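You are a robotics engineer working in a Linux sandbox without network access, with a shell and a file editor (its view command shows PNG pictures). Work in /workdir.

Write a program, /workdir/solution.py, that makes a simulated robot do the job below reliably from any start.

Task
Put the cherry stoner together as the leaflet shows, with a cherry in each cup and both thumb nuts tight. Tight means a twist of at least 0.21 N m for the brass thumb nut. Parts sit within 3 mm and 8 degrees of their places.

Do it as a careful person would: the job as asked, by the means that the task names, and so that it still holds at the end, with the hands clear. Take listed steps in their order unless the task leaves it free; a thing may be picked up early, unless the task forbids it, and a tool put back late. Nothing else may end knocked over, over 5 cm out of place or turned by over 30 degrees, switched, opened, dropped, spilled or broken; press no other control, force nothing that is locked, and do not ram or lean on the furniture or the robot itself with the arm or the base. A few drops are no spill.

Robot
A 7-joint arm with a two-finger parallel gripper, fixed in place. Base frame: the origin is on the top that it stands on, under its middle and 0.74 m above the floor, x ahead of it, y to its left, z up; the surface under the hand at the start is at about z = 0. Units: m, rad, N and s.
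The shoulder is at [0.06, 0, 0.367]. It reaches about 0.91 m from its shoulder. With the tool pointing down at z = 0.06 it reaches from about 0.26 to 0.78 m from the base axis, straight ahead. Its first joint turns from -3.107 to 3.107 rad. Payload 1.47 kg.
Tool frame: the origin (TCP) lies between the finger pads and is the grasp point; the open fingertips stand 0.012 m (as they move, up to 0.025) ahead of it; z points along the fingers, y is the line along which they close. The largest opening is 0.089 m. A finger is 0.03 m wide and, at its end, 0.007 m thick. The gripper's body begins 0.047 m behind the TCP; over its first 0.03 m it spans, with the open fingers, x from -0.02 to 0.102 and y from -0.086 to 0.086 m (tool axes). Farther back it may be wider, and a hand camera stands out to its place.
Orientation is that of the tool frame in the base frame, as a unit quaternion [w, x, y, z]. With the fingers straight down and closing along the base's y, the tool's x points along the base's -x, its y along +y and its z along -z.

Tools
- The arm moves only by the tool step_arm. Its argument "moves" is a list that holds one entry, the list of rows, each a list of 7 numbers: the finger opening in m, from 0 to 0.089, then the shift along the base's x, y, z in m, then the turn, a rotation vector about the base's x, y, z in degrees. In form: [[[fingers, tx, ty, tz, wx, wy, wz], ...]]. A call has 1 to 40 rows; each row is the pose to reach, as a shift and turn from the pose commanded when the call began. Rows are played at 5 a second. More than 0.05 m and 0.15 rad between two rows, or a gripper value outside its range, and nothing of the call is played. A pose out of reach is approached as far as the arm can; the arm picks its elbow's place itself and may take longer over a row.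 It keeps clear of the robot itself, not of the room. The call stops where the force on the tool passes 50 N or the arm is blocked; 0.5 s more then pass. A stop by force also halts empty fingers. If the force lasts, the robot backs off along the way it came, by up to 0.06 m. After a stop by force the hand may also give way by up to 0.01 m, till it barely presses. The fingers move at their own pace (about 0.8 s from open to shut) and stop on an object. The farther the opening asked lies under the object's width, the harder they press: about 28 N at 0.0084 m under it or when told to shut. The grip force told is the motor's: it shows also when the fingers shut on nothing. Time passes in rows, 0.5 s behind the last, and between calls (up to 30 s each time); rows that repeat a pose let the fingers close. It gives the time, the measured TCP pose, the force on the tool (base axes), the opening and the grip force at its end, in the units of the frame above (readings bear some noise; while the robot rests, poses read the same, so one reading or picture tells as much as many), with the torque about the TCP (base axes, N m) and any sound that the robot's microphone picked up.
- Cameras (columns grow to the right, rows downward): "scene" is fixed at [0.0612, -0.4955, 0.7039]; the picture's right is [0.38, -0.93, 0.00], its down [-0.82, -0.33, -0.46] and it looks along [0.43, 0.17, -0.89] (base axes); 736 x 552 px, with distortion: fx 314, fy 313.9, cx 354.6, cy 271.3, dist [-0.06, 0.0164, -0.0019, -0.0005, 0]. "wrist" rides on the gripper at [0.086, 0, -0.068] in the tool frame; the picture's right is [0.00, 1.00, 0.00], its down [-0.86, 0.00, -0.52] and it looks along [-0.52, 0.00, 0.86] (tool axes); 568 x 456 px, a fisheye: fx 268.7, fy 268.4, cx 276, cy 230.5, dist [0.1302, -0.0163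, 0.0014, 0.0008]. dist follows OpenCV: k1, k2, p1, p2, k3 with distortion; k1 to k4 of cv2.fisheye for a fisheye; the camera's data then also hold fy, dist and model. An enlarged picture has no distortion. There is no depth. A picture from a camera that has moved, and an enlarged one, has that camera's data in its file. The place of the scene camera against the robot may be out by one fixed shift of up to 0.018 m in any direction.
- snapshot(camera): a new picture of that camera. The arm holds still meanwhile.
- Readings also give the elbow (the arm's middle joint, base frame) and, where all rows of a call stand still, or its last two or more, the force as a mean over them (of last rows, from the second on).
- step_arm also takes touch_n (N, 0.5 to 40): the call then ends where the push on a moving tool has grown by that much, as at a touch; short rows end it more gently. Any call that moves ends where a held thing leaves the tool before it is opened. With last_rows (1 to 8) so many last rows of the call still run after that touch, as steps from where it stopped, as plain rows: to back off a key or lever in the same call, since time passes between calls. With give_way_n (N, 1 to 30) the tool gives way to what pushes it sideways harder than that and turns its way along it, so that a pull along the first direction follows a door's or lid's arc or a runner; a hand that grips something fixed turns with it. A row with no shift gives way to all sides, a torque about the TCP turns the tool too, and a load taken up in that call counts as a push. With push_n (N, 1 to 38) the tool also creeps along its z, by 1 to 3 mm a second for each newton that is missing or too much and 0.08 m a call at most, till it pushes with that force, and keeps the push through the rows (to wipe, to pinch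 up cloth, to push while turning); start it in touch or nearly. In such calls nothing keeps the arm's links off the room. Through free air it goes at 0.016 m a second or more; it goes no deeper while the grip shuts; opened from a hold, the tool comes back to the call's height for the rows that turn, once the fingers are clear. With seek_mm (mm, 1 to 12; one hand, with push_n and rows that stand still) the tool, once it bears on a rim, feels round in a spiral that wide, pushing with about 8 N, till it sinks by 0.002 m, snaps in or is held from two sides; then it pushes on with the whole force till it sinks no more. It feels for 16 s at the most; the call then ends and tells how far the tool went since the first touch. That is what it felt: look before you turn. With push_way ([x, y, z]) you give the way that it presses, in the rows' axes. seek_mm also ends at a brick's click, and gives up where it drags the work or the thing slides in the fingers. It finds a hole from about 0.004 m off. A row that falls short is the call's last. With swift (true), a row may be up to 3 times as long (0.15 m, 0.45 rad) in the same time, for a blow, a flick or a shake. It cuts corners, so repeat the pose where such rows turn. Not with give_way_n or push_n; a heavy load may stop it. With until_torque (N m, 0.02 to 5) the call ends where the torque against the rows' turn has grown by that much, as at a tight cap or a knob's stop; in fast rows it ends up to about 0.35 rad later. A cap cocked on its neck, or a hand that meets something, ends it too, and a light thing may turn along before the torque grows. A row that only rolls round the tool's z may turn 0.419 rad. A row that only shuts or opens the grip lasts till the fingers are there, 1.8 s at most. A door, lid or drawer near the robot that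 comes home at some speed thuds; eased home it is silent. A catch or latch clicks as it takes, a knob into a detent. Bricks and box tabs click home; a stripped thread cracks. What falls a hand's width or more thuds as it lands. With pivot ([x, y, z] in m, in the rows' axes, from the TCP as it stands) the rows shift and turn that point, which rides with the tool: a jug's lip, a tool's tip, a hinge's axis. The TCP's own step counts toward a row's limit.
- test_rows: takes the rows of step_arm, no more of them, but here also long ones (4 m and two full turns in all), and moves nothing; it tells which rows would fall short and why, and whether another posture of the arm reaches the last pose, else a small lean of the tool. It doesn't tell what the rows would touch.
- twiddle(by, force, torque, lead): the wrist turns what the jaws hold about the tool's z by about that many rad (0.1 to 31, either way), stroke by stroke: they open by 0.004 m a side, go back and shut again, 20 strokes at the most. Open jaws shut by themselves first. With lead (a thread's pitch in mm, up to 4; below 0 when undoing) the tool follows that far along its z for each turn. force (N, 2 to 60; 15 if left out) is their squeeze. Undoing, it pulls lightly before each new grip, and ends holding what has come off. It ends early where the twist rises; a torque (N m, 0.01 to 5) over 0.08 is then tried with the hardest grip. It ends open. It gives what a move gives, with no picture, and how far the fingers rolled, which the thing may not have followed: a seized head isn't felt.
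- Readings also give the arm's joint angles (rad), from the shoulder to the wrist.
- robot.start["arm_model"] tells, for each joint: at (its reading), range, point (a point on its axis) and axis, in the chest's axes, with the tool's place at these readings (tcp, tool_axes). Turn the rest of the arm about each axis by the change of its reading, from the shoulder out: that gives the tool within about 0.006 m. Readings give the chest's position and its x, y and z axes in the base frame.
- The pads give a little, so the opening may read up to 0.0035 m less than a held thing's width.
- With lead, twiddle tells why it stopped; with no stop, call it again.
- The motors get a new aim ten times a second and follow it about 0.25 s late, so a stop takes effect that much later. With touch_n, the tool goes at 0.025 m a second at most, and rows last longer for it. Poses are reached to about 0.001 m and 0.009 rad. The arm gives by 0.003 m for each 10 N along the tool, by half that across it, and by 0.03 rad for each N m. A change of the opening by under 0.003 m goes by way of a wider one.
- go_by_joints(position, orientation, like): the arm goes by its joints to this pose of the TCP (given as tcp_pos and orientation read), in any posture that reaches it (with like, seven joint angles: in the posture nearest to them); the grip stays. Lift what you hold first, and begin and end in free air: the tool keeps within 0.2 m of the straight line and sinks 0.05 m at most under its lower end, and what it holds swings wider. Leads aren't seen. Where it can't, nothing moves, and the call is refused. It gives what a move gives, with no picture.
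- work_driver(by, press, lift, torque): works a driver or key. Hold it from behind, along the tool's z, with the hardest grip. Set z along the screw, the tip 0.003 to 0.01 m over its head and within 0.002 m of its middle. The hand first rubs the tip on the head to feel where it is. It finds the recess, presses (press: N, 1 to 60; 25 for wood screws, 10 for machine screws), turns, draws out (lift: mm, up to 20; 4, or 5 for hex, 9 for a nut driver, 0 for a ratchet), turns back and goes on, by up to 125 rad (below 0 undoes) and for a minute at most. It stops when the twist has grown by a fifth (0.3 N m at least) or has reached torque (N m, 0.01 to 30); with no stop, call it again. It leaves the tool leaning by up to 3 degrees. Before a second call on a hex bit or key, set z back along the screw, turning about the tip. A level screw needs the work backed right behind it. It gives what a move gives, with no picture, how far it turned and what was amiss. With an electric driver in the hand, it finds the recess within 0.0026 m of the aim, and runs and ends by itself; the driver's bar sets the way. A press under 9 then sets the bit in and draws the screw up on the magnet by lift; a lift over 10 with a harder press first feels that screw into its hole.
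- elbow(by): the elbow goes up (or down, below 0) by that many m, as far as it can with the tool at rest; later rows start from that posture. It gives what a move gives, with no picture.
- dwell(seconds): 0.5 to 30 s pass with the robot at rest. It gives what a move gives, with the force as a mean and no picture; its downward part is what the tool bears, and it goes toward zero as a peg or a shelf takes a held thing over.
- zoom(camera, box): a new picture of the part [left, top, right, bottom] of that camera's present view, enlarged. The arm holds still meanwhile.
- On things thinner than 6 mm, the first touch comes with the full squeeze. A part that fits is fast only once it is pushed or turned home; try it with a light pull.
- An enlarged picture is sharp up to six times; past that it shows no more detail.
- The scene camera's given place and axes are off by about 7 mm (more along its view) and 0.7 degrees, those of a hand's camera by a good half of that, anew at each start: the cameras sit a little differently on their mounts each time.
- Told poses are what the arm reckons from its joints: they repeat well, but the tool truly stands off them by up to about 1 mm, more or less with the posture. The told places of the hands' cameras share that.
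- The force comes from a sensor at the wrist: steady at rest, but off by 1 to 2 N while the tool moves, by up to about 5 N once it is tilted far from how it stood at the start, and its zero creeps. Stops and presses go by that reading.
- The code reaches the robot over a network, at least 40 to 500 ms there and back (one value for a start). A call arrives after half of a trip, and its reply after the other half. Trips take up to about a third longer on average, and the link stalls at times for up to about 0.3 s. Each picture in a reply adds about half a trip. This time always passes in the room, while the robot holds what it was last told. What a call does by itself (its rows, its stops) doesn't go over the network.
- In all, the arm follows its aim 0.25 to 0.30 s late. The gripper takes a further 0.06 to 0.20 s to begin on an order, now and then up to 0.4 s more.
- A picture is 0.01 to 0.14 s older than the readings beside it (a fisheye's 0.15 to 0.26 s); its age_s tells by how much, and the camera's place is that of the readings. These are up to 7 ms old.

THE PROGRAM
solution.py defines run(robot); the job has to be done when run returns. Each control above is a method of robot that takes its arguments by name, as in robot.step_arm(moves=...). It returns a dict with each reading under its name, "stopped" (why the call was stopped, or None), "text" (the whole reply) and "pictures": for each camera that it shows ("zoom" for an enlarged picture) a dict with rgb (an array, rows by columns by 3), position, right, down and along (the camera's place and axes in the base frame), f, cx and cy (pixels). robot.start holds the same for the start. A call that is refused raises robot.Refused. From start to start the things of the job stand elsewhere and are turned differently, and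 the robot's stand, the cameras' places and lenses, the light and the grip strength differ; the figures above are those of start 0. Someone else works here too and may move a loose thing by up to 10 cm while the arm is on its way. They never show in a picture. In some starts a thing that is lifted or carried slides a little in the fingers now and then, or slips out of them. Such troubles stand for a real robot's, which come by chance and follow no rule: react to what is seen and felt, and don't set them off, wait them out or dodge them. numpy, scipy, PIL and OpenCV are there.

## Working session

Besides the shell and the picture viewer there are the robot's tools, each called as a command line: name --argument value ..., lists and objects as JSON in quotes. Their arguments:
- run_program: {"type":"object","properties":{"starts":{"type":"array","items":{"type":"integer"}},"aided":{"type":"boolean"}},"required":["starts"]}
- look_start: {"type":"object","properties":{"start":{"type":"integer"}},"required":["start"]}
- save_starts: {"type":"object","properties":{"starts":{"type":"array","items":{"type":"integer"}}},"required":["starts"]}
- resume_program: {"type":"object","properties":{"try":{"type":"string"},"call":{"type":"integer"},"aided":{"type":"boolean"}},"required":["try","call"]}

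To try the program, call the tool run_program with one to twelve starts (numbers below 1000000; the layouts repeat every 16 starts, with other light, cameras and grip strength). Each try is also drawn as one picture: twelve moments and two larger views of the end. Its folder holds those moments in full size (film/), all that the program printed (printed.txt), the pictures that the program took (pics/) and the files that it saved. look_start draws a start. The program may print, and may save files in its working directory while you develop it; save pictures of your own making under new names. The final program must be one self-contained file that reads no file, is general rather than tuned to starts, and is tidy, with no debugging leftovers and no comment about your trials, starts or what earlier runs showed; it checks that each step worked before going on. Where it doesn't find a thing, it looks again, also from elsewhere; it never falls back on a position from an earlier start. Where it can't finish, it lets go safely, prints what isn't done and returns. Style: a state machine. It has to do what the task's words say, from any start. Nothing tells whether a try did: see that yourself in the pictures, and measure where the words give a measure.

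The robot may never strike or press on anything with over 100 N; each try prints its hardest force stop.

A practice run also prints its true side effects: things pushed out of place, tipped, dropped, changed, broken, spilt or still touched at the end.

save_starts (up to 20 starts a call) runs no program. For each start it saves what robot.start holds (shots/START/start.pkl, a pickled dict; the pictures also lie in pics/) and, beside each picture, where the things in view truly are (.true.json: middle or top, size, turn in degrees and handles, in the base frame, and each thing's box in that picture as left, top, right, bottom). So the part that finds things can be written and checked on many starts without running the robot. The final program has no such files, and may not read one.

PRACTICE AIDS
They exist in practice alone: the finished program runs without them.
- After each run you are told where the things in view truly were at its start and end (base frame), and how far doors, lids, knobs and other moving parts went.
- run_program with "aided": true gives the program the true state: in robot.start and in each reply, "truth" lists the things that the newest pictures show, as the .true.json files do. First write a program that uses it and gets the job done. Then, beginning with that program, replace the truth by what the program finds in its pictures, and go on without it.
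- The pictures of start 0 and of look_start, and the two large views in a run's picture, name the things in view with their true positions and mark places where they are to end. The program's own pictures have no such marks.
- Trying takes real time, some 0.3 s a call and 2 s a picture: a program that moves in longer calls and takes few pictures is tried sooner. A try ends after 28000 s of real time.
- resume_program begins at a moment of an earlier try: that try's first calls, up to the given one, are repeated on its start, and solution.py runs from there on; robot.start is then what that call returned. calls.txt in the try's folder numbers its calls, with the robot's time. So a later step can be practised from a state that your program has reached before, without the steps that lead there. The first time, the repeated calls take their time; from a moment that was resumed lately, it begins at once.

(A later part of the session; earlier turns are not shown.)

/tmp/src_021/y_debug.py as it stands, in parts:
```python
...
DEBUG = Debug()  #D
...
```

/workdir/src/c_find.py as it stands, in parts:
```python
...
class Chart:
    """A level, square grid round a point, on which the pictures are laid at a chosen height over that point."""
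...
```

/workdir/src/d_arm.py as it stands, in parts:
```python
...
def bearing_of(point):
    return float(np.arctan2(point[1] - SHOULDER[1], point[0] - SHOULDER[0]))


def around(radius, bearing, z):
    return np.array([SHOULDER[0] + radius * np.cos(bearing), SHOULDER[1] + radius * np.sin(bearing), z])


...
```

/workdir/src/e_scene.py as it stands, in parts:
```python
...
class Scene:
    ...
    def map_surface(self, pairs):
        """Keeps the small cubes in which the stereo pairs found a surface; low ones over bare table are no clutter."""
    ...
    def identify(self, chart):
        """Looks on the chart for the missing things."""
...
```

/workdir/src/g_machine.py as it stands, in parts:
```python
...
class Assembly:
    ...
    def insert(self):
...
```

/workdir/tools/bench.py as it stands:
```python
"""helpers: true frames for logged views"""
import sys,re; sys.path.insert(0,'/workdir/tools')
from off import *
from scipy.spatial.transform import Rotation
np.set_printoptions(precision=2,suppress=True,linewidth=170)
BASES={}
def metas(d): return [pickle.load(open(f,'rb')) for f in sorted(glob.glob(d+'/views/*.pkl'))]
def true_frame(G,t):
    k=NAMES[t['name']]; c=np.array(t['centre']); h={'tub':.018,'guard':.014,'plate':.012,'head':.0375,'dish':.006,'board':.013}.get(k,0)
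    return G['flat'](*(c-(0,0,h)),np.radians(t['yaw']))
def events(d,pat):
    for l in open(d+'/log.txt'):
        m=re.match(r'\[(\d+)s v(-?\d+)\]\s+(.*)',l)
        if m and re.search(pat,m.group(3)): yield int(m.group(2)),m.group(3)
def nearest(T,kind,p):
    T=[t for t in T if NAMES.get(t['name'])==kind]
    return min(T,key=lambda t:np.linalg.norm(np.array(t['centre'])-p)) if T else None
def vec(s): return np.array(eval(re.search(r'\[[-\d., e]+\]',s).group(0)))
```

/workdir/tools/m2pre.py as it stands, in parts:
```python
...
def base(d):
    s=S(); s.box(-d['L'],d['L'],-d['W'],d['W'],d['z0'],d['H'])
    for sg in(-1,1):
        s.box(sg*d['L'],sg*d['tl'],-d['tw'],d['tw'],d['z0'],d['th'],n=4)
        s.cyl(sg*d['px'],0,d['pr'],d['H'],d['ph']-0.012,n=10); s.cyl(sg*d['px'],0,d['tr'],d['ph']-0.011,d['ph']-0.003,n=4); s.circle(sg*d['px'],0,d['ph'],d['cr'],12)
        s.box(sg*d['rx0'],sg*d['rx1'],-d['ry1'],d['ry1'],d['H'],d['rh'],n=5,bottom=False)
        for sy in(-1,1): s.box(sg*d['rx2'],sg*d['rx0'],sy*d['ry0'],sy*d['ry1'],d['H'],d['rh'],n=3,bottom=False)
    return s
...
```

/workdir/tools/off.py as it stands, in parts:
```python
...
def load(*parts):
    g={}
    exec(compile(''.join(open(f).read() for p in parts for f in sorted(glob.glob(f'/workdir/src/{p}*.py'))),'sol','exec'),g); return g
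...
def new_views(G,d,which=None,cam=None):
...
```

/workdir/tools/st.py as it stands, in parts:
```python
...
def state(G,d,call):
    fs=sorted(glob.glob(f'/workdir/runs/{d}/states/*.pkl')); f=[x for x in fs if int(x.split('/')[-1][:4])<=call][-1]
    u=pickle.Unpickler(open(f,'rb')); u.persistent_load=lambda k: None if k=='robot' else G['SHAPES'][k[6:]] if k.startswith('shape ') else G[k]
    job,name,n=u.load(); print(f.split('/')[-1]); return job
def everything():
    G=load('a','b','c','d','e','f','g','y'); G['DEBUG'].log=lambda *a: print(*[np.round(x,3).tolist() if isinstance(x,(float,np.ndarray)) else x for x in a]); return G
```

```bash
cd /workdir && ls runs/023_start77 runs/023_start71; head -c 3500 runs/023_start77/trace.txt; echo; cat runs/023_start71/log.txt | tail -20; tail -5 runs/023_start71/calls.txt; cat runs/023_start71/printed.txt; cat src/y_debug.py
```

```text
runs/023_start71:
calls.txt
film
film.png
log.txt
pics
printed.txt
solution.py
start.pkl
states
trace.txt
views

runs/023_start77:
calls.txt
film
film.png
log.txt
pics
printed.txt
solution.py
start.pkl
states
trace.txt
views
1 step_arm 25 [89.0,-56.2,61.6,32.0,-20.4,-0.5,168.5]  -> 2s [483.1,-5.5,388.8] F[0.5,-0.1,-0.1] T[-0.01,0.08,0.02] gap 88.8 0.1N  
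2 step_arm 17 [89.0,-41.6,42.0,23.4,-19.9,-4.3,120.3]  -> 3s [483.0,-5.0,389.6] F[0.4,0.4,0.2] T[-0.06,0.06,-0.01] gap 88.8 0.1N  
3 dwell   {'seconds': 0.5} -> 4s [483.0,-5.0,389.6] F[0.4,0.5,0.3] T[-0.08,0.07,-0.01] gap 88.8 0.0N  
4 zoom   {'camera': 'wrist','box': [106,0,446,340]}
5 step_arm 18 [89.0,-48.9,-78.2,22.6,-19.7,-4.1,120.2]  -> 5s [483.0,-5.0,389.6] F[0.4,0.4,0.4] T[-0.07,0.06,-0.01] gap 88.8 0.1N  
6 dwell   {'seconds': 0.5} -> 6s [483.0,-5.0,389.6] F[0.3,0.5,0.5] T[-0.07,0.05,0.0] gap 88.8 0.1N  
7 zoom   {'camera': 'wrist','box': [106,0,446,340]}
8 step_arm 7 [89.0,101.3,-65.4,-114.3,-28.5,17.9,18.3]  -> 8s [483.0,-5.0,389.6] F[0.3,0.5,0.4] T[-0.06,0.06,0.0] gap 88.8 0.0N  
9 dwell   {'seconds': 0.5} -> 9s [483.0,-5.0,389.6] F[0.2,0.5,0.4] T[-0.07,0.04,-0.01] gap 88.8 0.1N  
10 zoom   {'camera': 'wrist','box': [78,0,264,145]}
11 step_arm 7 [89.0,72.6,-169.9,-167.1,-5.1,6.9,19.7]  -> 10s [483.0,-5.0,389.6] F[0.1,0.6,0.3] T[-0.08,0.02,0.0] gap 88.8 0.1N  
12 dwell   {'seconds': 0.5} -> 11s [483.0,-5.0,389.6] F[0.2,0.5,0.2] T[-0.08,0.03,-0.01] gap 88.8 0.1N  
13 zoom   {'camera': 'wrist','box': [78,0,264,145]}
14 step_arm 18 [89.0,-68.7,-161.1,-170.7,-37.6,-5.3,95.9]  -> 12s [483.0,-5.0,389.6] F[0.2,0.5,0.5] T[-0.06,0.04,-0.01] gap 88.8 0.0N  
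15 dwell   {'seconds': 0.5} -> 13s [483.0,-5.0,389.6] F[0.1,0.5,0.3] T[-0.08,0.02,0.0] gap 88.8 0.0N  
16 zoom   {'camera': 'wrist','box': [78,0,264,145]}
17 step_arm 14 [89.0,19.1,-202.3,-164.7,-6.3,3.1,99.9]  -> 14s [483.0,-5.0,389.6] F[0.1,0.7,0.3] T[-0.1,0.02,-0.01] gap 88.8 0.1N  
18 dwell   {'seconds': 0.5} -> 15s [483.0,-5.0,389.6] F[0.2,0.7,0.3] T[-0.1,0.03,-0.01] gap 88.8 0.1N  
19 zoom   {'camera': 'wrist','box': [78,0,264,145]}
20 step_arm 24 [89.0,32.0,-241.9,-154.3,-9.9,-4.7,166.0]  -> 16s [483.0,-5.0,389.6] F[0.3,0.6,0.4] T[-0.09,0.05,-0.01] gap 88.8 0.0N  
21 step_arm 23 [89.0,29.0,-242.5,-154.0,-10.4,-5.1,165.6]  -> 16s [483.0,-5.0,389.6] F[0.1,0.6,0.4] T[-0.09,0.02,-0.01] gap 88.8 0.1N  
22 step_arm 23 [89.0,29.0,-242.5,-154.0,-10.4,-5.1,165.6]  -> 17s [483.0,-5.0,389.6] F[0.0,0.5,0.4] T[-0.07,0.01,0.0] gap 88.8 0.0N  
23 step_arm 23 [89.0,29.0,-242.5,-154.0,-10.4,-5.1,165.6]  -> 18s [483.0,-5.0,389.6] F[0.0,0.8,0.5] T[-0.11,0.01,-0.01] gap 88.8 0.0N  
24 step_arm 23 [89.0,29.0,-242.5,-154.0,-10.4,-5.1,165.6]  -> 19s [483.0,-5.0,389.6] F[-0.1,0.6,0.6] T[-0.09,-0.01,0.0] gap 88.8 0.0N  
25 step_arm 23 [89.0,29.0,-242.5,-154.0,-10.4,-5.1,165.6]  -> 20s [483.0,-5.0,389.6] F[-0.2,0.5,0.4] T[-0.07,-0.03,0.0] gap 88.8 0.1N  
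26 step_arm 23 [89.0,29.0,-242.5,-154.0,-10.4,-5.1,165.6]  -> 20s [483.0,-5.0,389.6] F[-0.2,0.6,0.3] T[-0.09,-0.02,-0.01] gap 88.8 0.1N  
27 step_arm 23 [89.0,29.0,-242.5,-154.0,-10.4,-5.1,165.6]  -> 21s [483.0,-5.0,389.6] F[-0.1,0.6,0.5] T[-0.09,-0.01,0.0] gap 88.8 0.1N  
28 step_arm 23 [89.0,29.0,-242.5,-154.0,-10.4,-5.1,165.6]  -> 22s [483.0,-5.0,389.6] F[0.0,0.7,0.4] T[-0.1,0.01,-0.01] gap 88.8 0.0N  
29 step_arm 23 [89.0,29.0,-242.5,-154.0,-10.4,-5.1,165.6]  -> 23s [483.0,-5.0,389.6] F[0.0,0.4,0.4] T[-0.06,0.01,-0.01] gap 88.8 0.0N  
30 step_arm 23 [89.0,29.0,-242.5,-154.0,-10.4,-5.1,165.6]  -> 24s [483.0,-5.0,389.6] F[0.0,0.5,0.4] T[-0.08,0.0,-0.01] gap 88.8 0.1N  
31 step_arm 23 [89.0,29.0,-242.5,-154.0,-10.4,-5.1,165.6]  -> 24s [483.0,-5.0,389.6] F[0.1,0.4,0.3] T[-0.05,0.01,0.0] gap 88.8 0.0N  
32 step_arm 23 [89.
[80s v26] found guard [0.7442, -0.4164, -0.0] ERR[0.2, -0.4, -0.0] lean 0.0/0 yaw 0.3
[80s v26]   cand cherry 0.966 0.6823 [0.2451, -0.2479, 0.014] 0.0 True
[80s v26]   cand cherry 0.943 0.6875 [0.1447, -0.2452, 0.014] 0.0 True
[80s v26]   cand cherry 0.9378 0.7292 [0.2505, -0.1954, 0.014] 0.0 True
[80s v26]   cand cherry 0.9027 0.7188 [0.1453, -0.1899, 0.014] 0.0 True
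[80s v26]   cand cherry 0.8969 0.7083 [0.1943, -0.2465, 0.014] 0.0 True
[80s v26]   cand cherry 0.861 0.6723 [0.1978, -0.1916, 0.014] 0.0 True
[80s v26] found cherry [0.2505, -0.1954, 0.014] ERR[-0.5, 0.6, 0.0] lean 0.0/8
[80s v26] found cherry [0.2451, -0.2479, 0.014] ERR[-0.9, 0.1, 0.0] lean 0.0/8
[80s v26] found cherry [0.1447, -0.2452, 0.014] ERR[-0.3, -0.2, 0.0] lean 0.0/8
[80s v26] found cherry [0.1453, -0.1899, 0.014] ERR[-0.7, 1.1, 0.0] lean 0.0/8
[80s v26] found cherry [0.1943, -0.2465, 0.014] ERR[-0.7, 0.5, 0.0] lean 0.0/8
[80s v26] found cherry [0.1978, -0.1916, 0.014] ERR[-1.2, 1.4, 0.0] lean 0.0/8
[80s v26]   cand tub 1.1091 0.7639 [0.7433, -0.4163, -0.0077] 0.0136 False
[80s v26]   cand tub 0.9043 0.8756 [0.5508, 0.0072, 0.0] 0.0 True
[80s v26] found tub [0.5508, 0.0072, 0.0] ERR[-0.2, 0.2, 0.0] lean 0.0/0 yaw -0.4
[80s v26]   cand nut 0.9409 0.8258 [0.0391, -0.3559, 0.0075] 0.0 True
[80s v26]   cand nut 0.6726 0.7946 [0.2158, -0.1135, 0.0075] 0.0 True
[80s v26] found nut [0.0391, -0.3559, 0.0075] ERR[0.1, 0.1, -0.5] lean 0.0/0
[80s v26] found nut [0.2158, -0.1135, 0.0075] ERR[-0.2, -0.5, -0.5] lean 0.0/0
77 77.9 s dwell
78 77.9 s zoom
79 79.0 s step_arm
80 80.0 s dwell
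81 80.1 s zoom
class Debug:  #D
    def __init__(self): self.n, self.truth, self.t, self.file = 0, {}, 0, None  #D
    def picture(self, view, reply, arm):  #D
        view.n = self.n; self.n += 1; self.t = arm.reply['t']  #D
        os.makedirs('views', exist_ok=True)  #D
        p = {k: v for k, v in reply['pictures']['zoom'].items() if k != 'rgb'}  #D
        pickle.dump(dict(p=p, tcp=view.tool[:3, 3], gap=arm.gap, truth=reply.get('truth'), t=self.t, error=arm.camera.error, colour=arm.camera.table_colour, joints=arm.joints), open(f'views/{view.n:03d}.pkl', 'wb'))  #D
        self.last_truth = reply.get('truth') or []  #D
    def log(self, *a):  #D
        self.file = self.file or open('log.txt', 'w')  #D
        print(f'[{self.t:.0f}s v{self.n - 1}]', *[np.round(x, 4).tolist() if isinstance(x, (np.ndarray, float)) else x for x in a], file=self.file, flush=True)  #D
    def begin(self, robot):  #D
        self.robot = robot = Traced(robot)  #D
        if 'arm_model' in robot.start: pickle.dump(dict(robot.start), open('start.pkl', 'wb')); return robot  #D
        import base64, io, zlib  #D
        u = pickle.Unpickler(io.BytesIO(zlib.decompress(base64.b64decode(RESUME))))  #D
        u.persistent_load = lambda k: robot if k == 'robot' else SHAPES[k[6:]] if k.startswith('shape ') else globals()[k]  #D
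        job, name, robot.n = u.load()  #D
        job.find_base = getattr(job, name); job.run()  #D
    def state(self, job, state):  #D
        self.log('>', state.__name__, job.thing and job.thing.kind, job.slot is not None, 'call', self.robot.n)  #D
        os.makedirs('states', exist_ok=True); job.__dict__.pop('find_base', None)  #D
        job.arm.camera.lens = {k: v for k, v in job.arm.camera.lens.items() if k != 'rgb'}  #D
        job.arm.reply = {k: v for k, v in job.arm.reply.items() if k not in ('pictures', 'truth')}  #D
        if state.__name__ in ('plan', 'grasp', 'release', 'lift'): return  #D
        ids = {id(self.robot): 'robot', **{id(v): 'shape ' + k for k, v in SHAPES.items()}, **{id(v): k for k, v in globals().items() if isinstance(v, type) and v.__module__ == __name__}}  #D
        with open(f'states/{self.robot.n:04d}_{state.__name__}.pkl', 'wb') as f:  #D
            p = pickle.Pickler(f); p.persistent_id = lambda o: ids.get(id(o)); p.dump((job, state.__name__, self.robot.n))  #D
class Traced:  #D
    def __init__(self, robot): self.r, self.n, self.f, self.start, self.Refused = robot, 0, open('trace.txt', 'w'), robot.start, robot.Refused  #D
    def __getattr__(self, name):  #D
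        def call(**k):  #D
            self.n += 1; m = k.get('moves', [[]])[0]  #D
            head = f"{self.n} {name} {len(m) or ''} {np.round(np.array(m[-1]) * ([1e3] * 4 + [1] * 3), 1).tolist() if m else ''} { {a: b for a, b in k.items() if a != 'moves'} or ''}"  #D
            try: r = getattr(self.r, name)(**k)  #D
            except self.Refused as e: print(head, 'REFUSED', e, file=self.f, flush=True); raise  #D
            if 'tcp_pos' in r: DEBUG.t = r['t']; head += f" -> {r['t']:.0f}s {np.round(np.array(r['tcp_pos']) * 1e3, 1).tolist()} F{r['force']} T{r['torque']} gap {r['finger_gap'] * 1e3:.1f} {r['gripper_force']}N {r.get('stopped') or ''} {r.get('sound') or r.get('sounds') or ''}"  #D
            extra = [l for l in r.get('text', '').splitlines() if any(w in l for w in ('sound', 'heard', 'fall short', 'fell short'))]  #D
            print(head.replace(', ', ','), *extra[:2], file=self.f, flush=True); return r  #D
        return call  #D
DEBUG = Debug()  #D
NAMES = {'white stone tub': 'tub', 'white cup plate': 'plate', 'ripe cherry': 'cherry', 'clear splash guard': 'guard', 'red punch head': 'head', 'coil spring': 'spring', 'brass thumb nut': 'nut', 'shallow cherry dish': 'dish', 'peg board': 'board'}  #D
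def _error(thing):  #D
    c = apply(thing.frame, thing.shape.bounds.mean(0) * (0, 0, 1)) + (thing.kind == 'head') * thing.frame[:3, 2] * 0.001  #D
    T = [t for t in getattr(DEBUG, 'last_truth', []) if NAMES.get(t['name']) == thing.kind]  #D
    if not T: return ''  #D
    t = min(T, key=lambda t: np.linalg.norm(t['centre'] - c))  #D
    return f"ERR{np.round((c - t['centre']) * 1e3, 1).tolist()} lean {np.degrees(lean_of(thing.frame)):.1f}/{t.get('tilt')}" + (f" yaw {(np.degrees(yaw_of(thing.frame)) - t['yaw'] + 90) % 180 - 90:.1f}" if thing.kind in OUTLINES else '')  #D
DEBUG.error = _error  #D
```

```bash
cd /workdir && python -c "
import pickle,numpy as np,sys
sys.path.insert(0,'tools')
for s in (77,71,74,76,64):
    S=pickle.load(open(f'runs/023_start{s}/start.pkl','rb'))
    print(s,S['tcp_pos'],S['orientation'],S['joint angles'])
S=pickle.load(open(f'runs/023_start77/start.pkl','rb'))
print(S['arm_model'])
for k in range(1):
    d=pickle.load(open(f'runs/023_start77/views/{k:03d}.pkl','rb')); print(d['joints'], d['tcp'])
"; head -20 runs/023_start77/log.txt; cat runs/023_start77/printed.txt | head; cat runs/023_start71/log.txt | head -12; ls -la runs/023_start71/
```

```text
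77 [0.5001, -0.0272, 0.3789] [0.0, 0.0, 1.0, 0.0] [1.504, -0.661, -1.234, 1.986, -0.625, 1.438, -2.695]
71 [0.3116, -0.2694, 0.3828] [0.0, 0.0, 1.0, 0.0] [-0.909, -0.372, 0.077, 2.248, 0.03, 1.265, 2.295]
74 [0.3776, 0.1046, 0.3955] [-0.001, 0.0, 1.0, 0.0] [1.168, -0.653, -0.644, 2.29, -0.377, 1.412, -2.447]
76 [0.3766, -0.2689, 0.4022] [0.0, 0.0, 1.0, 0.0] [-0.82, -0.216, 0.105, 2.053, 0.023, 1.306, 2.417]
64 [0.2551, -0.4051, 0.382] [0.0, 0.0, 1.0, 0.0] [-1.171, -0.096, 0.049, 1.99, 0.005, 1.248, 2.016]
{'at': [1.50412, -0.66131, -1.23377, 1.98636, -0.62465, 1.4385, -2.69461], 'range': [[-3.05433, 3.05433], [-2.02458, 2.05949], [-3.05433, 3.05433], [-0.05236, 3.15905], [-3.05433, 3.05433], [-1.65806, 3.10669], [-3.05433, 3.05433]], 'point': [[0.06, 0.0, 0.0], [0.06, 0.0, 0.0], [0.048, -0.1796, 0.2313], [0.0984, -0.1692, 0.2419], [0.4316, -0.0598, 0.2588], [0.4316, -0.0598, 0.2588], [0.5001, -0.027, 0.1617]], 'axis': [[0.0, 0.0, 1.0], [-0.9978, 0.0666, 0.0], [-0.0409, -0.6128, 0.7892], [-0.2804, 0.7651, 0.5796], [0.8939, 0.4281, -0.1327], [-0.432, 0.9019, -0.0001], [-0.0008, -0.0004, -1.0]], 'slides': [False, False, False, False, False, False, False], 'tcp': [0.5, -0.0271, 0.0119], 'tool_axes': [[-1.0, 0.0003, 0.0008], [0.0003, 1.0, -0.0004], [-0.0008, -0.0004, -1.0]]}
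[2.395, -1.854, -0.527, 1.983, -1.56, 2.611, -3.061] [ 0.483  -0.005   0.3896]
[0s v-1] > find_base None False call 0
[6s v1] > calibrate None False call 7
[0s v-1] > find_base None False call 0
[8s v1] > calibrate None False call 6
[35s v8] base 0.8576 [0.4401, -0.1751, -0.0] 0.0732 [1.9369, -2.1454, 6.8704, -1.75, 7.2977, -10.598]
[35s v8] > survey None False call 27
[80s v26]   cand dish 1.1175 1.0 [0.197, -0.22, 0.0] 0.0 True
[80s v26] found dish [0.197, -0.22, 0.0] 
[80s v26]   cand board 1.0735 0.9405 [0.1281, -0.3497, -0.0] 0.0 True
[80s v26] found board [0.1281, -0.3497, -0.0] 
[80s v26]   cand plate 1.0821 0.7514 [0.5332, -0.3034, 0.0] 0.0 True
[80s v26] found plate [0.5332, -0.3034, 0.0] ERR[0.2, -0.4, 0.0] lean 0.0/0 yaw 0.5
[80s v26]   cand head 0.5321 0.874 [0.3588, -0.313, 0.0] 0.0 True
[80s v26] found head [0.3588, -0.313, 0.0] ERR[-0.2, -0.0, -0.5] lean 0.0/0 yaw 0.5
total 3508
drwxr-xr-x  6 agent agent    4096 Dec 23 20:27 .
drwxr-xr-x 66 agent agent    4096 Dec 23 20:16 ..
-rw-r--r--  1 agent agent    1335 Jan  1  1970 calls.txt
drwxr-xr-x  2 agent agent    4096 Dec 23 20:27 film
-rw-r--r--  1 agent agent 1437953 Jan  1  1970 film.png
-rw-r--r--  1 agent agent    2318 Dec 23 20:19 log.txt
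drwxr-xr-x  2 agent agent    4096 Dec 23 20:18 pics
-rw-r--r--  1 agent agent       0 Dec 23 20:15 printed.txt
-rw-r--r--  1 agent agent  103105 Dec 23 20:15 solution.py
-rw-r--r--  1 agent agent 2000826 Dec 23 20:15 start.pkl
drwxr-xr-x  2 agent agent    4096 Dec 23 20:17 states
-rw-r--r--  1 agent agent    7838 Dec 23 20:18 trace.txt
drwxr-xr-x  2 agent agent    4096 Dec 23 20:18 views
```

```bash
cd /workdir && cat src/c_find.py; sed -n 1,335p src/a_geom.py | grep -n "^def \|^class " ; cat /tmp/t1.py; cat tools/st.py
```

```text
# ---------------------------------------------------------------- finding things

COIL_PITCH = 4.2 * MM


def ramp(values, low, high):
    return np.float32(np.clip((values - low) / (high - low), 0, 1))


def tints(view):
    """Maps of how red, brass-coloured and pale the picture is against the table, and of its brightness."""
    if view.tints is None:
        r, g, b = np.moveaxis(view.image - np.float32(view.camera.table_colour), 2, 0)
        light = (r + g + b) / 3
        view.tints = {"red": ramp(r - g, 0.3, 0.6) * ramp(g - b, 0.6, 0.3),
                      "brass": ramp(g - b, 0.25, 1.25) * ramp(r - g, 0.6, 0.4) * ramp(light, -1.9, -1.3),
                      "pale": ramp(b - r + 0.2 * light, -0.15, 0.85), "cool": ramp(b - r, -0.1, 0.4),
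                      "bright": b.copy()}
    return view.tints


class Chart:
    """A level, square grid round a point, on which the pictures are laid at a chosen height over that point."""

    def __init__(self, views, middle, half, cell=2 * MM):
        self.views, self.cell, self.count = views, cell, int(2 * half / cell)
        self.middle, self.half, self.corner = middle, half, np.array(middle[:2]) - half

    def laid(self, view, tint, z):
        """One picture's tint at height z, and its weight."""
        z += self.middle[2]
        grid = np.array([[self.cell, 0, self.corner[0]], [0, self.cell, self.corner[1]], [0, 0, z]])
        values = cv2.blur(tints(view)[tint], (view.span(self.cell, z),) * 2)
        return cv2.split(cv2.warpPerspective(np.dstack([values, view.weight]), view.homography(grid), (self.count,) * 2,
                                             flags=cv2.INTER_LINEAR | cv2.WARP_INVERSE_MAP))

    def layer(self, tint, z):
        """The tint's mean over the pictures at height z, steep views counting most; NaN where none shows it."""
        total = weights = np.float32(0)
        for values, weight in (self.laid(view, tint, z) for view in self.views):
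            total, weights = total + values * weight, weights + weight
        return total / np.where(weights > 0.01, weights, np.nan)

    def peaks(self, merit, z, yaws=None, most=30):
        """The highest peaks of a map of merits, as (merit, pose)."""
        merit, found = np.nan_to_num(merit), []
        while len(found) < most and merit.max() > 0.2:
            row, column = map(int, np.unravel_index(merit.argmax(), merit.shape))
            x, y = self.corner + np.array([column, row]) * self.cell
            yaw = 0 if yaws is None else yaws[row, column]
            found.append((float(merit[row, column]), flat(x, y, z + self.middle[2], yaw)))
            cv2.circle(merit, (column, row), int(0.02 / self.cell), 0, -1)
        return found


def oblongs(chart, tint, z, length, width, on, off, full, hollow=False):
    """Oblongs (half sizes in mm) whose strip at offset on outdoes the one at offset off in tint on all four sides."""
    layer, size, cells = chart.layer(tint, z * MM), (chart.count, chart.count), MM / chart.cell
    layer = np.dstack([np.nan_to_num(layer), np.float32(np.isfinite(layer))])
    best, best_yaw = np.zeros(size, np.float32), np.zeros(size)
    for degrees in range(0, 180, 5):
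        spin = cv2.getRotationMatrix2D((chart.count / 2, chart.count / 2), degrees, 1)
        turned, sides = cv2.warpAffine(layer, spin, size), []
        for axis, half, run in ((0, width, length), (1, length, width)):
            strip = cv2.blur(turned, (int(1.7 * run * cells) | 1, 3)[::1 - 2 * axis])
            strip = strip[..., 0] / np.where(strip[..., 1] > 0.3, strip[..., 1], np.nan)
            for side in SIDES:
                near, far, within = (np.roll(strip, side * round((half + k) * cells), axis) for k in (on, off, -off))
                contrast = np.nan_to_num(near - (np.maximum(far, within) if hollow else far)) / full
                sides.append(0.9 * np.clip(contrast, -1, 1) + 0.1 * contrast)
        merit = cv2.warpAffine(0.7 * np.mean(sides, 0) + 0.3 * np.min(sides, 0), spin, size,
                               flags=cv2.INTER_LINEAR | cv2.WARP_INVERSE_MAP)
        best_yaw[merit > best] = np.radians(degrees)
        best = np.maximum(best, merit)
    return chart.peaks(cv2.GaussianBlur(best, (0, 0), 1), 0, best_yaw)


def rounds(chart, tint, z, on, offs, full):
    """A map of how far a ring of radius on (mm) outdoes the rings of radii offs in tint, all the way round."""
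    layer, sides = cv2.GaussianBlur(chart.layer(tint, z * MM), (3, 3), 0.6), []
    for angle in np.arange(12) * np.pi / 6:
        way = np.array([np.cos(angle), np.sin(angle)]) * MM / chart.cell
        near, *far = (cv2.warpAffine(layer, np.c_[np.eye(2), radius * way], layer.shape) for radius in (on, *offs))
        sides.append(np.nan_to_num(np.clip((near - np.mean(far, 0)) / full, -1, 1)))
    return cv2.GaussianBlur(0.7 * np.mean(sides, 0) + 0.3 * np.min(sides, 0), (3, 3), 0.7)


def ribs(chart):
    """Bars as long as a spring that are striped across like its coils."""
    yaws, cells = np.arange(12) * np.pi / 12, MM / chart.cell
    x, y = np.meshgrid(*[np.arange(-8, 9) * chart.cell] * 2)
    window = np.exp(-(x * x + y * y) / (2 * (3.2 * MM) ** 2))
    waves = [window / window.sum() * np.exp(2j * np.pi * (x * np.cos(yaw) + y * np.sin(yaw)) / COIL_PITCH)
             for yaw in yaws]
    size = (chart.count // 2,) * 2
    total, weights = np.zeros((len(yaws), *size), np.float32), 0.01
    for values, weight in (chart.laid(view, "bright", 0.012) for view in chart.views):
        weight = cv2.resize(weight, size)
        left, top, width, height = cv2.boundingRect(np.uint8(weight > 0.05))
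        if min(width, height) > 8:
            values = values[2 * top:2 * (top + height), 2 * left:2 * (left + width)]
            part = np.s_[top:top + height, left:left + width]
            power = np.array([cv2.magnitude(*(cv2.filter2D(values, -1, k) for k in (wave.real, wave.imag)))[::2, ::2]
                              for wave in waves])
            total[:, part[0], part[1]] += weight[part] * ramp(power - np.roll(power, 6, 0), 0, 0.02)
            weights = weights + weight
    merits = []
    for yaw, layer in zip(yaws, total / weights):
        way = np.array([np.cos(yaw), np.sin(yaw)]) * cells / 2
        along, beside = ([cv2.warpAffine(layer, np.c_[np.eye(2), k * way + j * way[::-1] * (-1, 1)], size)
                          for k in (-20, -10, 0, 10, 20) for j in offs] for offs in ((0,), (-17, 17)))
        beyond = sum(cv2.warpAffine(layer, np.c_[np.eye(2), k * way], size) for k in (-34, 34))
        merits.append(0.7 * np.mean(along, 0) + 0.3 * np.min(along, 0) - np.mean(beside, 0) - 0.25 * beyond)
    return Chart([], chart.middle, chart.half, 2 * chart.cell).peaks(np.max(merits, 0), 0, yaws[np.argmax(merits, 0)])


def redness(centre, views):
    """How red the pictures are within a cherry's outline round centre."""
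    return np.mean([sample(tints(view)["red"], view.project(centre + 0.7 * SHAPES["cherry"].cloud)) for view in views])


def on_coils(frame, views, others):
    """A spring's frame moved along its axis to where the stripes of its coils are, and the share that is striped."""
    along, shifts = np.arange(-150, 151) * COIL_PITCH / 12, np.arange(-16, 17) * MM
    merit, seen, axis = 0, 1, frame[:3, 2]
    for view in views:
        ray = unit(view.eye - frame[:3, 3])
        points = frame[:3, 3] + along[:, None, None] * axis + np.array([[-4], [0], [4]]) * MM * unit(np.cross(axis, ray))
        light = sample(view.image, view.project(points)).mean(2)
        ripple = np.abs(light - ndimage.uniform_filter1d(light, 12, 0)).mean(1)
        half = 24.5 * MM + 6 * MM * abs(axis @ ray) / np.linalg.norm(np.cross(axis, ray))
        inside = (np.abs(along - shifts[:, None]) < half) * view.shows(points[:, 1] + 9 * MM * ray, others)
        full = min(0.13, 0.012 * COIL_PITCH * view.f / np.linalg.norm(view.eye - frame[:3, 3]))
        striped = ramp(ndimage.uniform_filter1d(ripple, 6), full / 4, full) * view.shows(points[:, 1], others)
        merit = merit + inside @ (striped - 0.5)
        seen = seen + inside.sum(1)
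    best = np.argmax(merit - 20 * np.abs(shifts))
    return frame @ pose((0, 0, shifts[best])), 0.5 + merit[best] / seen[best]


# tint, height, half length and width, offsets of the strips on and off the thing (mm), full contrast, hollow
OUTLINES = {"base": ("red", 10, 104, 57, -6, 8, 0.8), "head": ("red", 42, 100, 29, -6, 8, 0.8),
            "plate": ("pale", 6, 100, 49, -6, 8, 0.2), "tub": ("pale", 20, 64, 44, -4, 16, 0.18),
            "dish": ("pale", 9, 82, 57, -7, 8, 0.25), "guard": ("cool", 14, 63, 43, 0, 14, 0.25, True),
            "board": ("brass", 12, 50, 50, -6, 8, 0.2)}
LYING = pose((0, 0, 7.5 * MM), (0, np.pi / 2, 0))


def candidates(chart, kind):
    """Rough poses at which a thing of the kind may lie, as (merit, pose), the likeliest first."""
    if kind in OUTLINES:
        return oblongs(chart, *OUTLINES[kind])
    if kind == "cherry":
        found = chart.peaks(rounds(chart, "red", 13, 6, [17], 0.8), 13 * MM)
    elif kind == "nut":
        found = chart.peaks(rounds(chart, "brass", 16, 9.5, [20], 0.6), 8 * MM)
    else:
        fine = Chart(chart.views, chart.middle, chart.half, MM)
        found = [(1.3 * merit, frame @ LYING) for merit, frame in ribs(fine)]
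        for z in (25, 36):
            found += fine.peaks(rounds(fine, "bright", z + 24, 6.5, [3, 10], 0.35), z * MM)
    return sorted(found, key=lambda entry: -entry[0])


def stereo_points(left, right):
    """Points in the base frame, from two pictures that were taken side by side."""
    if (right.eye - left.eye) @ left.frame[:3, 0] < 0:
        left, right = right, left
    across, baseline = unit(right.eye - left.eye), np.linalg.norm(right.eye - left.eye)
    ahead = unit(left.rays(left.size[None] / 2)[0])
    down = unit(np.cross(ahead, across))
    f, width, height, shifts = 0.85 * left.f, 640, 560, 128
    to_ray = np.c_[across, down, np.cross(across, down)] @ np.array([[1, 0, -width / 2], [0, 1, -height / 2], [0, 0, f]]) / f
    images, shown = [], []
    for view in (left, right):
        warp = functools.partial(cv2.warpPerspective, M=view.homography(to_ray + np.outer(view.eye, (0, 0, 1))),
                                 dsize=(width, height), flags=cv2.INTER_LINEAR | cv2.WARP_INVERSE_MAP)
        image = warp(np.uint8(np.clip((view.image - view.camera.table_colour) * 90 + 150, 0, 255)))
        images.append(cv2.copyMakeBorder(image, 0, 0, shifts, 0, cv2.BORDER_CONSTANT))
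        shown.append(cv2.erode(warp(np.uint8(view.weight > 0)), np.ones((9, 9))) > 0)
    matcher = cv2.StereoSGBM_create(0, shifts, 5, P1=600, P2=3600, disp12MaxDiff=1, preFilterCap=31, uniquenessRatio=12,
                                    speckleWindowSize=120, speckleRange=1, mode=cv2.STEREO_SGBM_MODE_HH)
    disparity = matcher.compute(*images)[:, shifts:] / 16
    rows, columns = np.nonzero(shown[0] & (disparity > 4))
    disparity = disparity[rows, columns]
    good = shown[1][rows, np.maximum(columns - disparity.astype(int), 0)]
    return left.eye + (np.c_[columns, rows, np.ones(len(rows))] @ to_ray.T * (f * baseline / disparity)[:, None])[good]
25:def pose(position=(0, 0, 0), turn=(0, 0, 0)):
34:def flat(x, y, z=0.0, yaw=0.0):
38:def raised(frame, height):
42:def inverse(frame):
49:def apply(frame, points):
53:def turn_of(matrix):
57:def yaw_of(frame):
61:def lean_of(frame):
65:def distance(a, b):
69:def angle_between(a, b):
73:def unit(v):
77:def turn_between(a, b):
84:class Shape:
213:def add_pocket(shape, z0, z1, seen):
220:def base_shape():
230:def plate_shape():
241:def head_shape():
250:def walled_shape(height, trim):
258:def nut_shape():
263:def spring_shape():
267:def dish_shape():
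284:def tip_ahead(opening):
290:def _hand(opening_mm, camera):
310:def hand_shape(opening, camera=True):
315:class Thing:
import sys,time; sys.path.insert(0,'/workdir/tools')
from st import *
G=everything(); globals().update({k:v for k,v in G.items() if not k.startswith('__')})
lines=[]; DEBUG.log=lambda *a: lines.append(a)
for n in eval(sys.argv[1]):
    if n<40:
        cam,V,T,b,s,ch=survey2(G,f'runs/019_start{n}'); S=Scene(None); S.base=b; S.fixed.append(b)
    else:
        d=glob.glob(f'runs/*_start{n}')[0] if n not in (49,56,62) else f'runs/021_start{n}'
        first=[v for v,l in events(d,'> survey')][0]+1; call=int([l for v,l in events(d,'> survey')][0].split()[-1])
        S=state(G,d[5:],call).scene; S.disproved=[]; cam,V,T=new_views(G,d,range(first,first+18))
    cam.table_colour=np.median([v.image[::4,::4].reshape(-1,3) for v in V],(0,1)); DEBUG.last_truth=T
    t0=time.time(); lines.clear(); S.map_surface(zip(V[::2],V[1::2])); S.identify(Chart(V,around(0.22,bearing_of(S.base.position),0),0.66))
    print(n,f'{time.time()-t0:.0f}s missing',[k for k in ('dish','board',*PARTS) if S.missing(k)],'clutter',len(S.clutter),
      [(a[1],a[3]) for a in lines if a[0]=='found' and a[3] and (np.abs(vec(a[3])).max()>(5 if a[1] in('dish','board') else 2.5))])
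    F=[a[2] for a in lines if a[0]=='found']
    print('    runners-up',[(a[1],round(a[2],2),round(a[3],2)) for a in lines if a[0]=='  cand' and a[6] and a[3]>=LEAST_SHARE[a[1]] and min(np.linalg.norm(a[4]-f) for f in F)>.015 and a[1] in PARTS and a[2]+a[3]>1.0])
    pickle.dump((S.surface,S.clutter,[(t.kind,t.frame) for t in S.fixed+S.loose]),open(f'/tmp/sc{n}.pkl','wb'))
"""state(G,dir,call): loads a saved state offline"""
import sys,glob,pickle; sys.path.insert(0,'/workdir/tools')
from bench import *
def state(G,d,call):
    fs=sorted(glob.glob(f'/workdir/runs/{d}/states/*.pkl')); f=[x for x in fs if int(x.split('/')[-1][:4])<=call][-1]
    u=pickle.Unpickler(open(f,'rb')); u.persistent_load=lambda k: None if k=='robot' else G['SHAPES'][k[6:]] if k.startswith('shape ') else G[k]
    job,name,n=u.load(); print(f.split('/')[-1]); return job
def everything():
    G=load('a','b','c','d','e','f','g','y'); G['DEBUG'].log=lambda *a: print(*[np.round(x,3).tolist() if isinstance(x,(float,np.ndarray)) else x for x in a]); return G
```

```bash
cd /workdir && cat > /tmp/t7.py <<'EOF'
import sys,time,resource,faulthandler; sys.path.insert(0,'/workdir/tools')
faulthandler.dump_traceback_later(200,exit=True)
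from st import *
G=everything(); globals().update({k:v for k,v in G.items() if not k.startswith('__')})
d='runs/023_start71'
S=state(G,'023_start71',27).scene; cam,V,T=new_views(G,d,range(9,27))
cam.table_colour=np.median([v.image[::4,::4].reshape(-1,3) for v in V],(0,1)); DEBUG.last_truth=T
def log(*a): 
    if a[0]=='found' or a[1]=='spring': print(round(time.time()-t0), resource.getrusage(0).ru_maxrss//1024,'MB',a[:4],flush=True)
DEBUG.log=log
t0=time.time(); S.map_surface(zip(V[::2],V[1::2])); S.identify(Chart(V,around(0.22,bearing_of(S.base.position),0),0.66))
print('done',time.time()-t0,resource.getrusage(0).ru_maxrss//1024)
EOF
timeout 250 python /tmp/t7.py 2>&1 | tail -30; free -m
```

```text
0027_survey.pkl
4 402 MB ('found', 'dish', array([ 0.2 , -0.22,  0.  ]), 'ERR[-0.0, 0.0, 0.0] lean 0.0/0 yaw 0.4')
5 408 MB ('found', 'board', array([ 0.13, -0.35, -0.  ]), 'ERR[0.1, 0.3, -7.0] lean 0.0/0 yaw 0.1')
6 415 MB ('found', 'plate', array([ 0.53, -0.3 ,  0.  ]), 'ERR[0.2, -0.4, 0.0] lean 0.0/0 yaw 0.5')
7 428 MB ('found', 'head', array([ 0.36, -0.31,  0.  ]), 'ERR[-0.2, -0.0, -0.5] lean 0.0/0 yaw 0.5')
8 428 MB ('found', 'guard', array([ 0.74, -0.42, -0.  ]), 'ERR[0.2, -0.4, -0.0] lean 0.0/0 yaw 0.3')
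10 431 MB ('found', 'cherry', array([ 0.25, -0.2 ,  0.01]), 'ERR[-0.5, 0.6, 0.0] lean 0.0/8')
10 431 MB ('found', 'cherry', array([ 0.25, -0.25,  0.01]), 'ERR[-0.9, 0.1, 0.0] lean 0.0/8')
10 431 MB ('found', 'cherry', array([ 0.14, -0.25,  0.01]), 'ERR[-0.3, -0.2, 0.0] lean 0.0/8')
10 431 MB ('found', 'cherry', array([ 0.15, -0.19,  0.01]), 'ERR[-0.7, 1.1, 0.0] lean 0.0/8')
10 431 MB ('found', 'cherry', array([ 0.19, -0.25,  0.01]), 'ERR[-0.7, 0.5, 0.0] lean 0.0/8')
10 431 MB ('found', 'cherry', array([ 0.2 , -0.19,  0.01]), 'ERR[-1.2, 1.4, 0.0] lean 0.0/8')
12 431 MB ('found', 'tub', array([0.55, 0.01, 0.  ]), 'ERR[-0.2, 0.2, 0.0] lean 0.0/0 yaw -0.4')
13 439 MB ('found', 'nut', array([ 0.04, -0.36,  0.01]), 'ERR[0.1, 0.1, -0.5] lean 0.0/0')
13 439 MB ('found', 'nut', array([ 0.22, -0.11,  0.01]), 'ERR[-0.2, -0.5, -0.5] lean 0.0/0')
24 620 MB ('  cand', 'spring', 0.9914143085479736, 0.7091082548483824)
25 620 MB ('  cand', 'spring', 0.9718775749206543, 0.7911292834159656)
25 620 MB ('found', 'spring', array([ 0.25, -0.37,  0.02]), 'ERR[-0.0, 0.5, -0.1] lean 0.0/0')
25 620 MB ('found', 'spring', array([ 0.05, -0.27,  0.02]), 'ERR[-0.1, 0.0, -0.1] lean 0.0/0')
done 24.91871452331543 620
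               total        used        free      shared  buff/cache   available
Mem:            3984         398        3214          13         624        3586
Swap:              0           0           0
```

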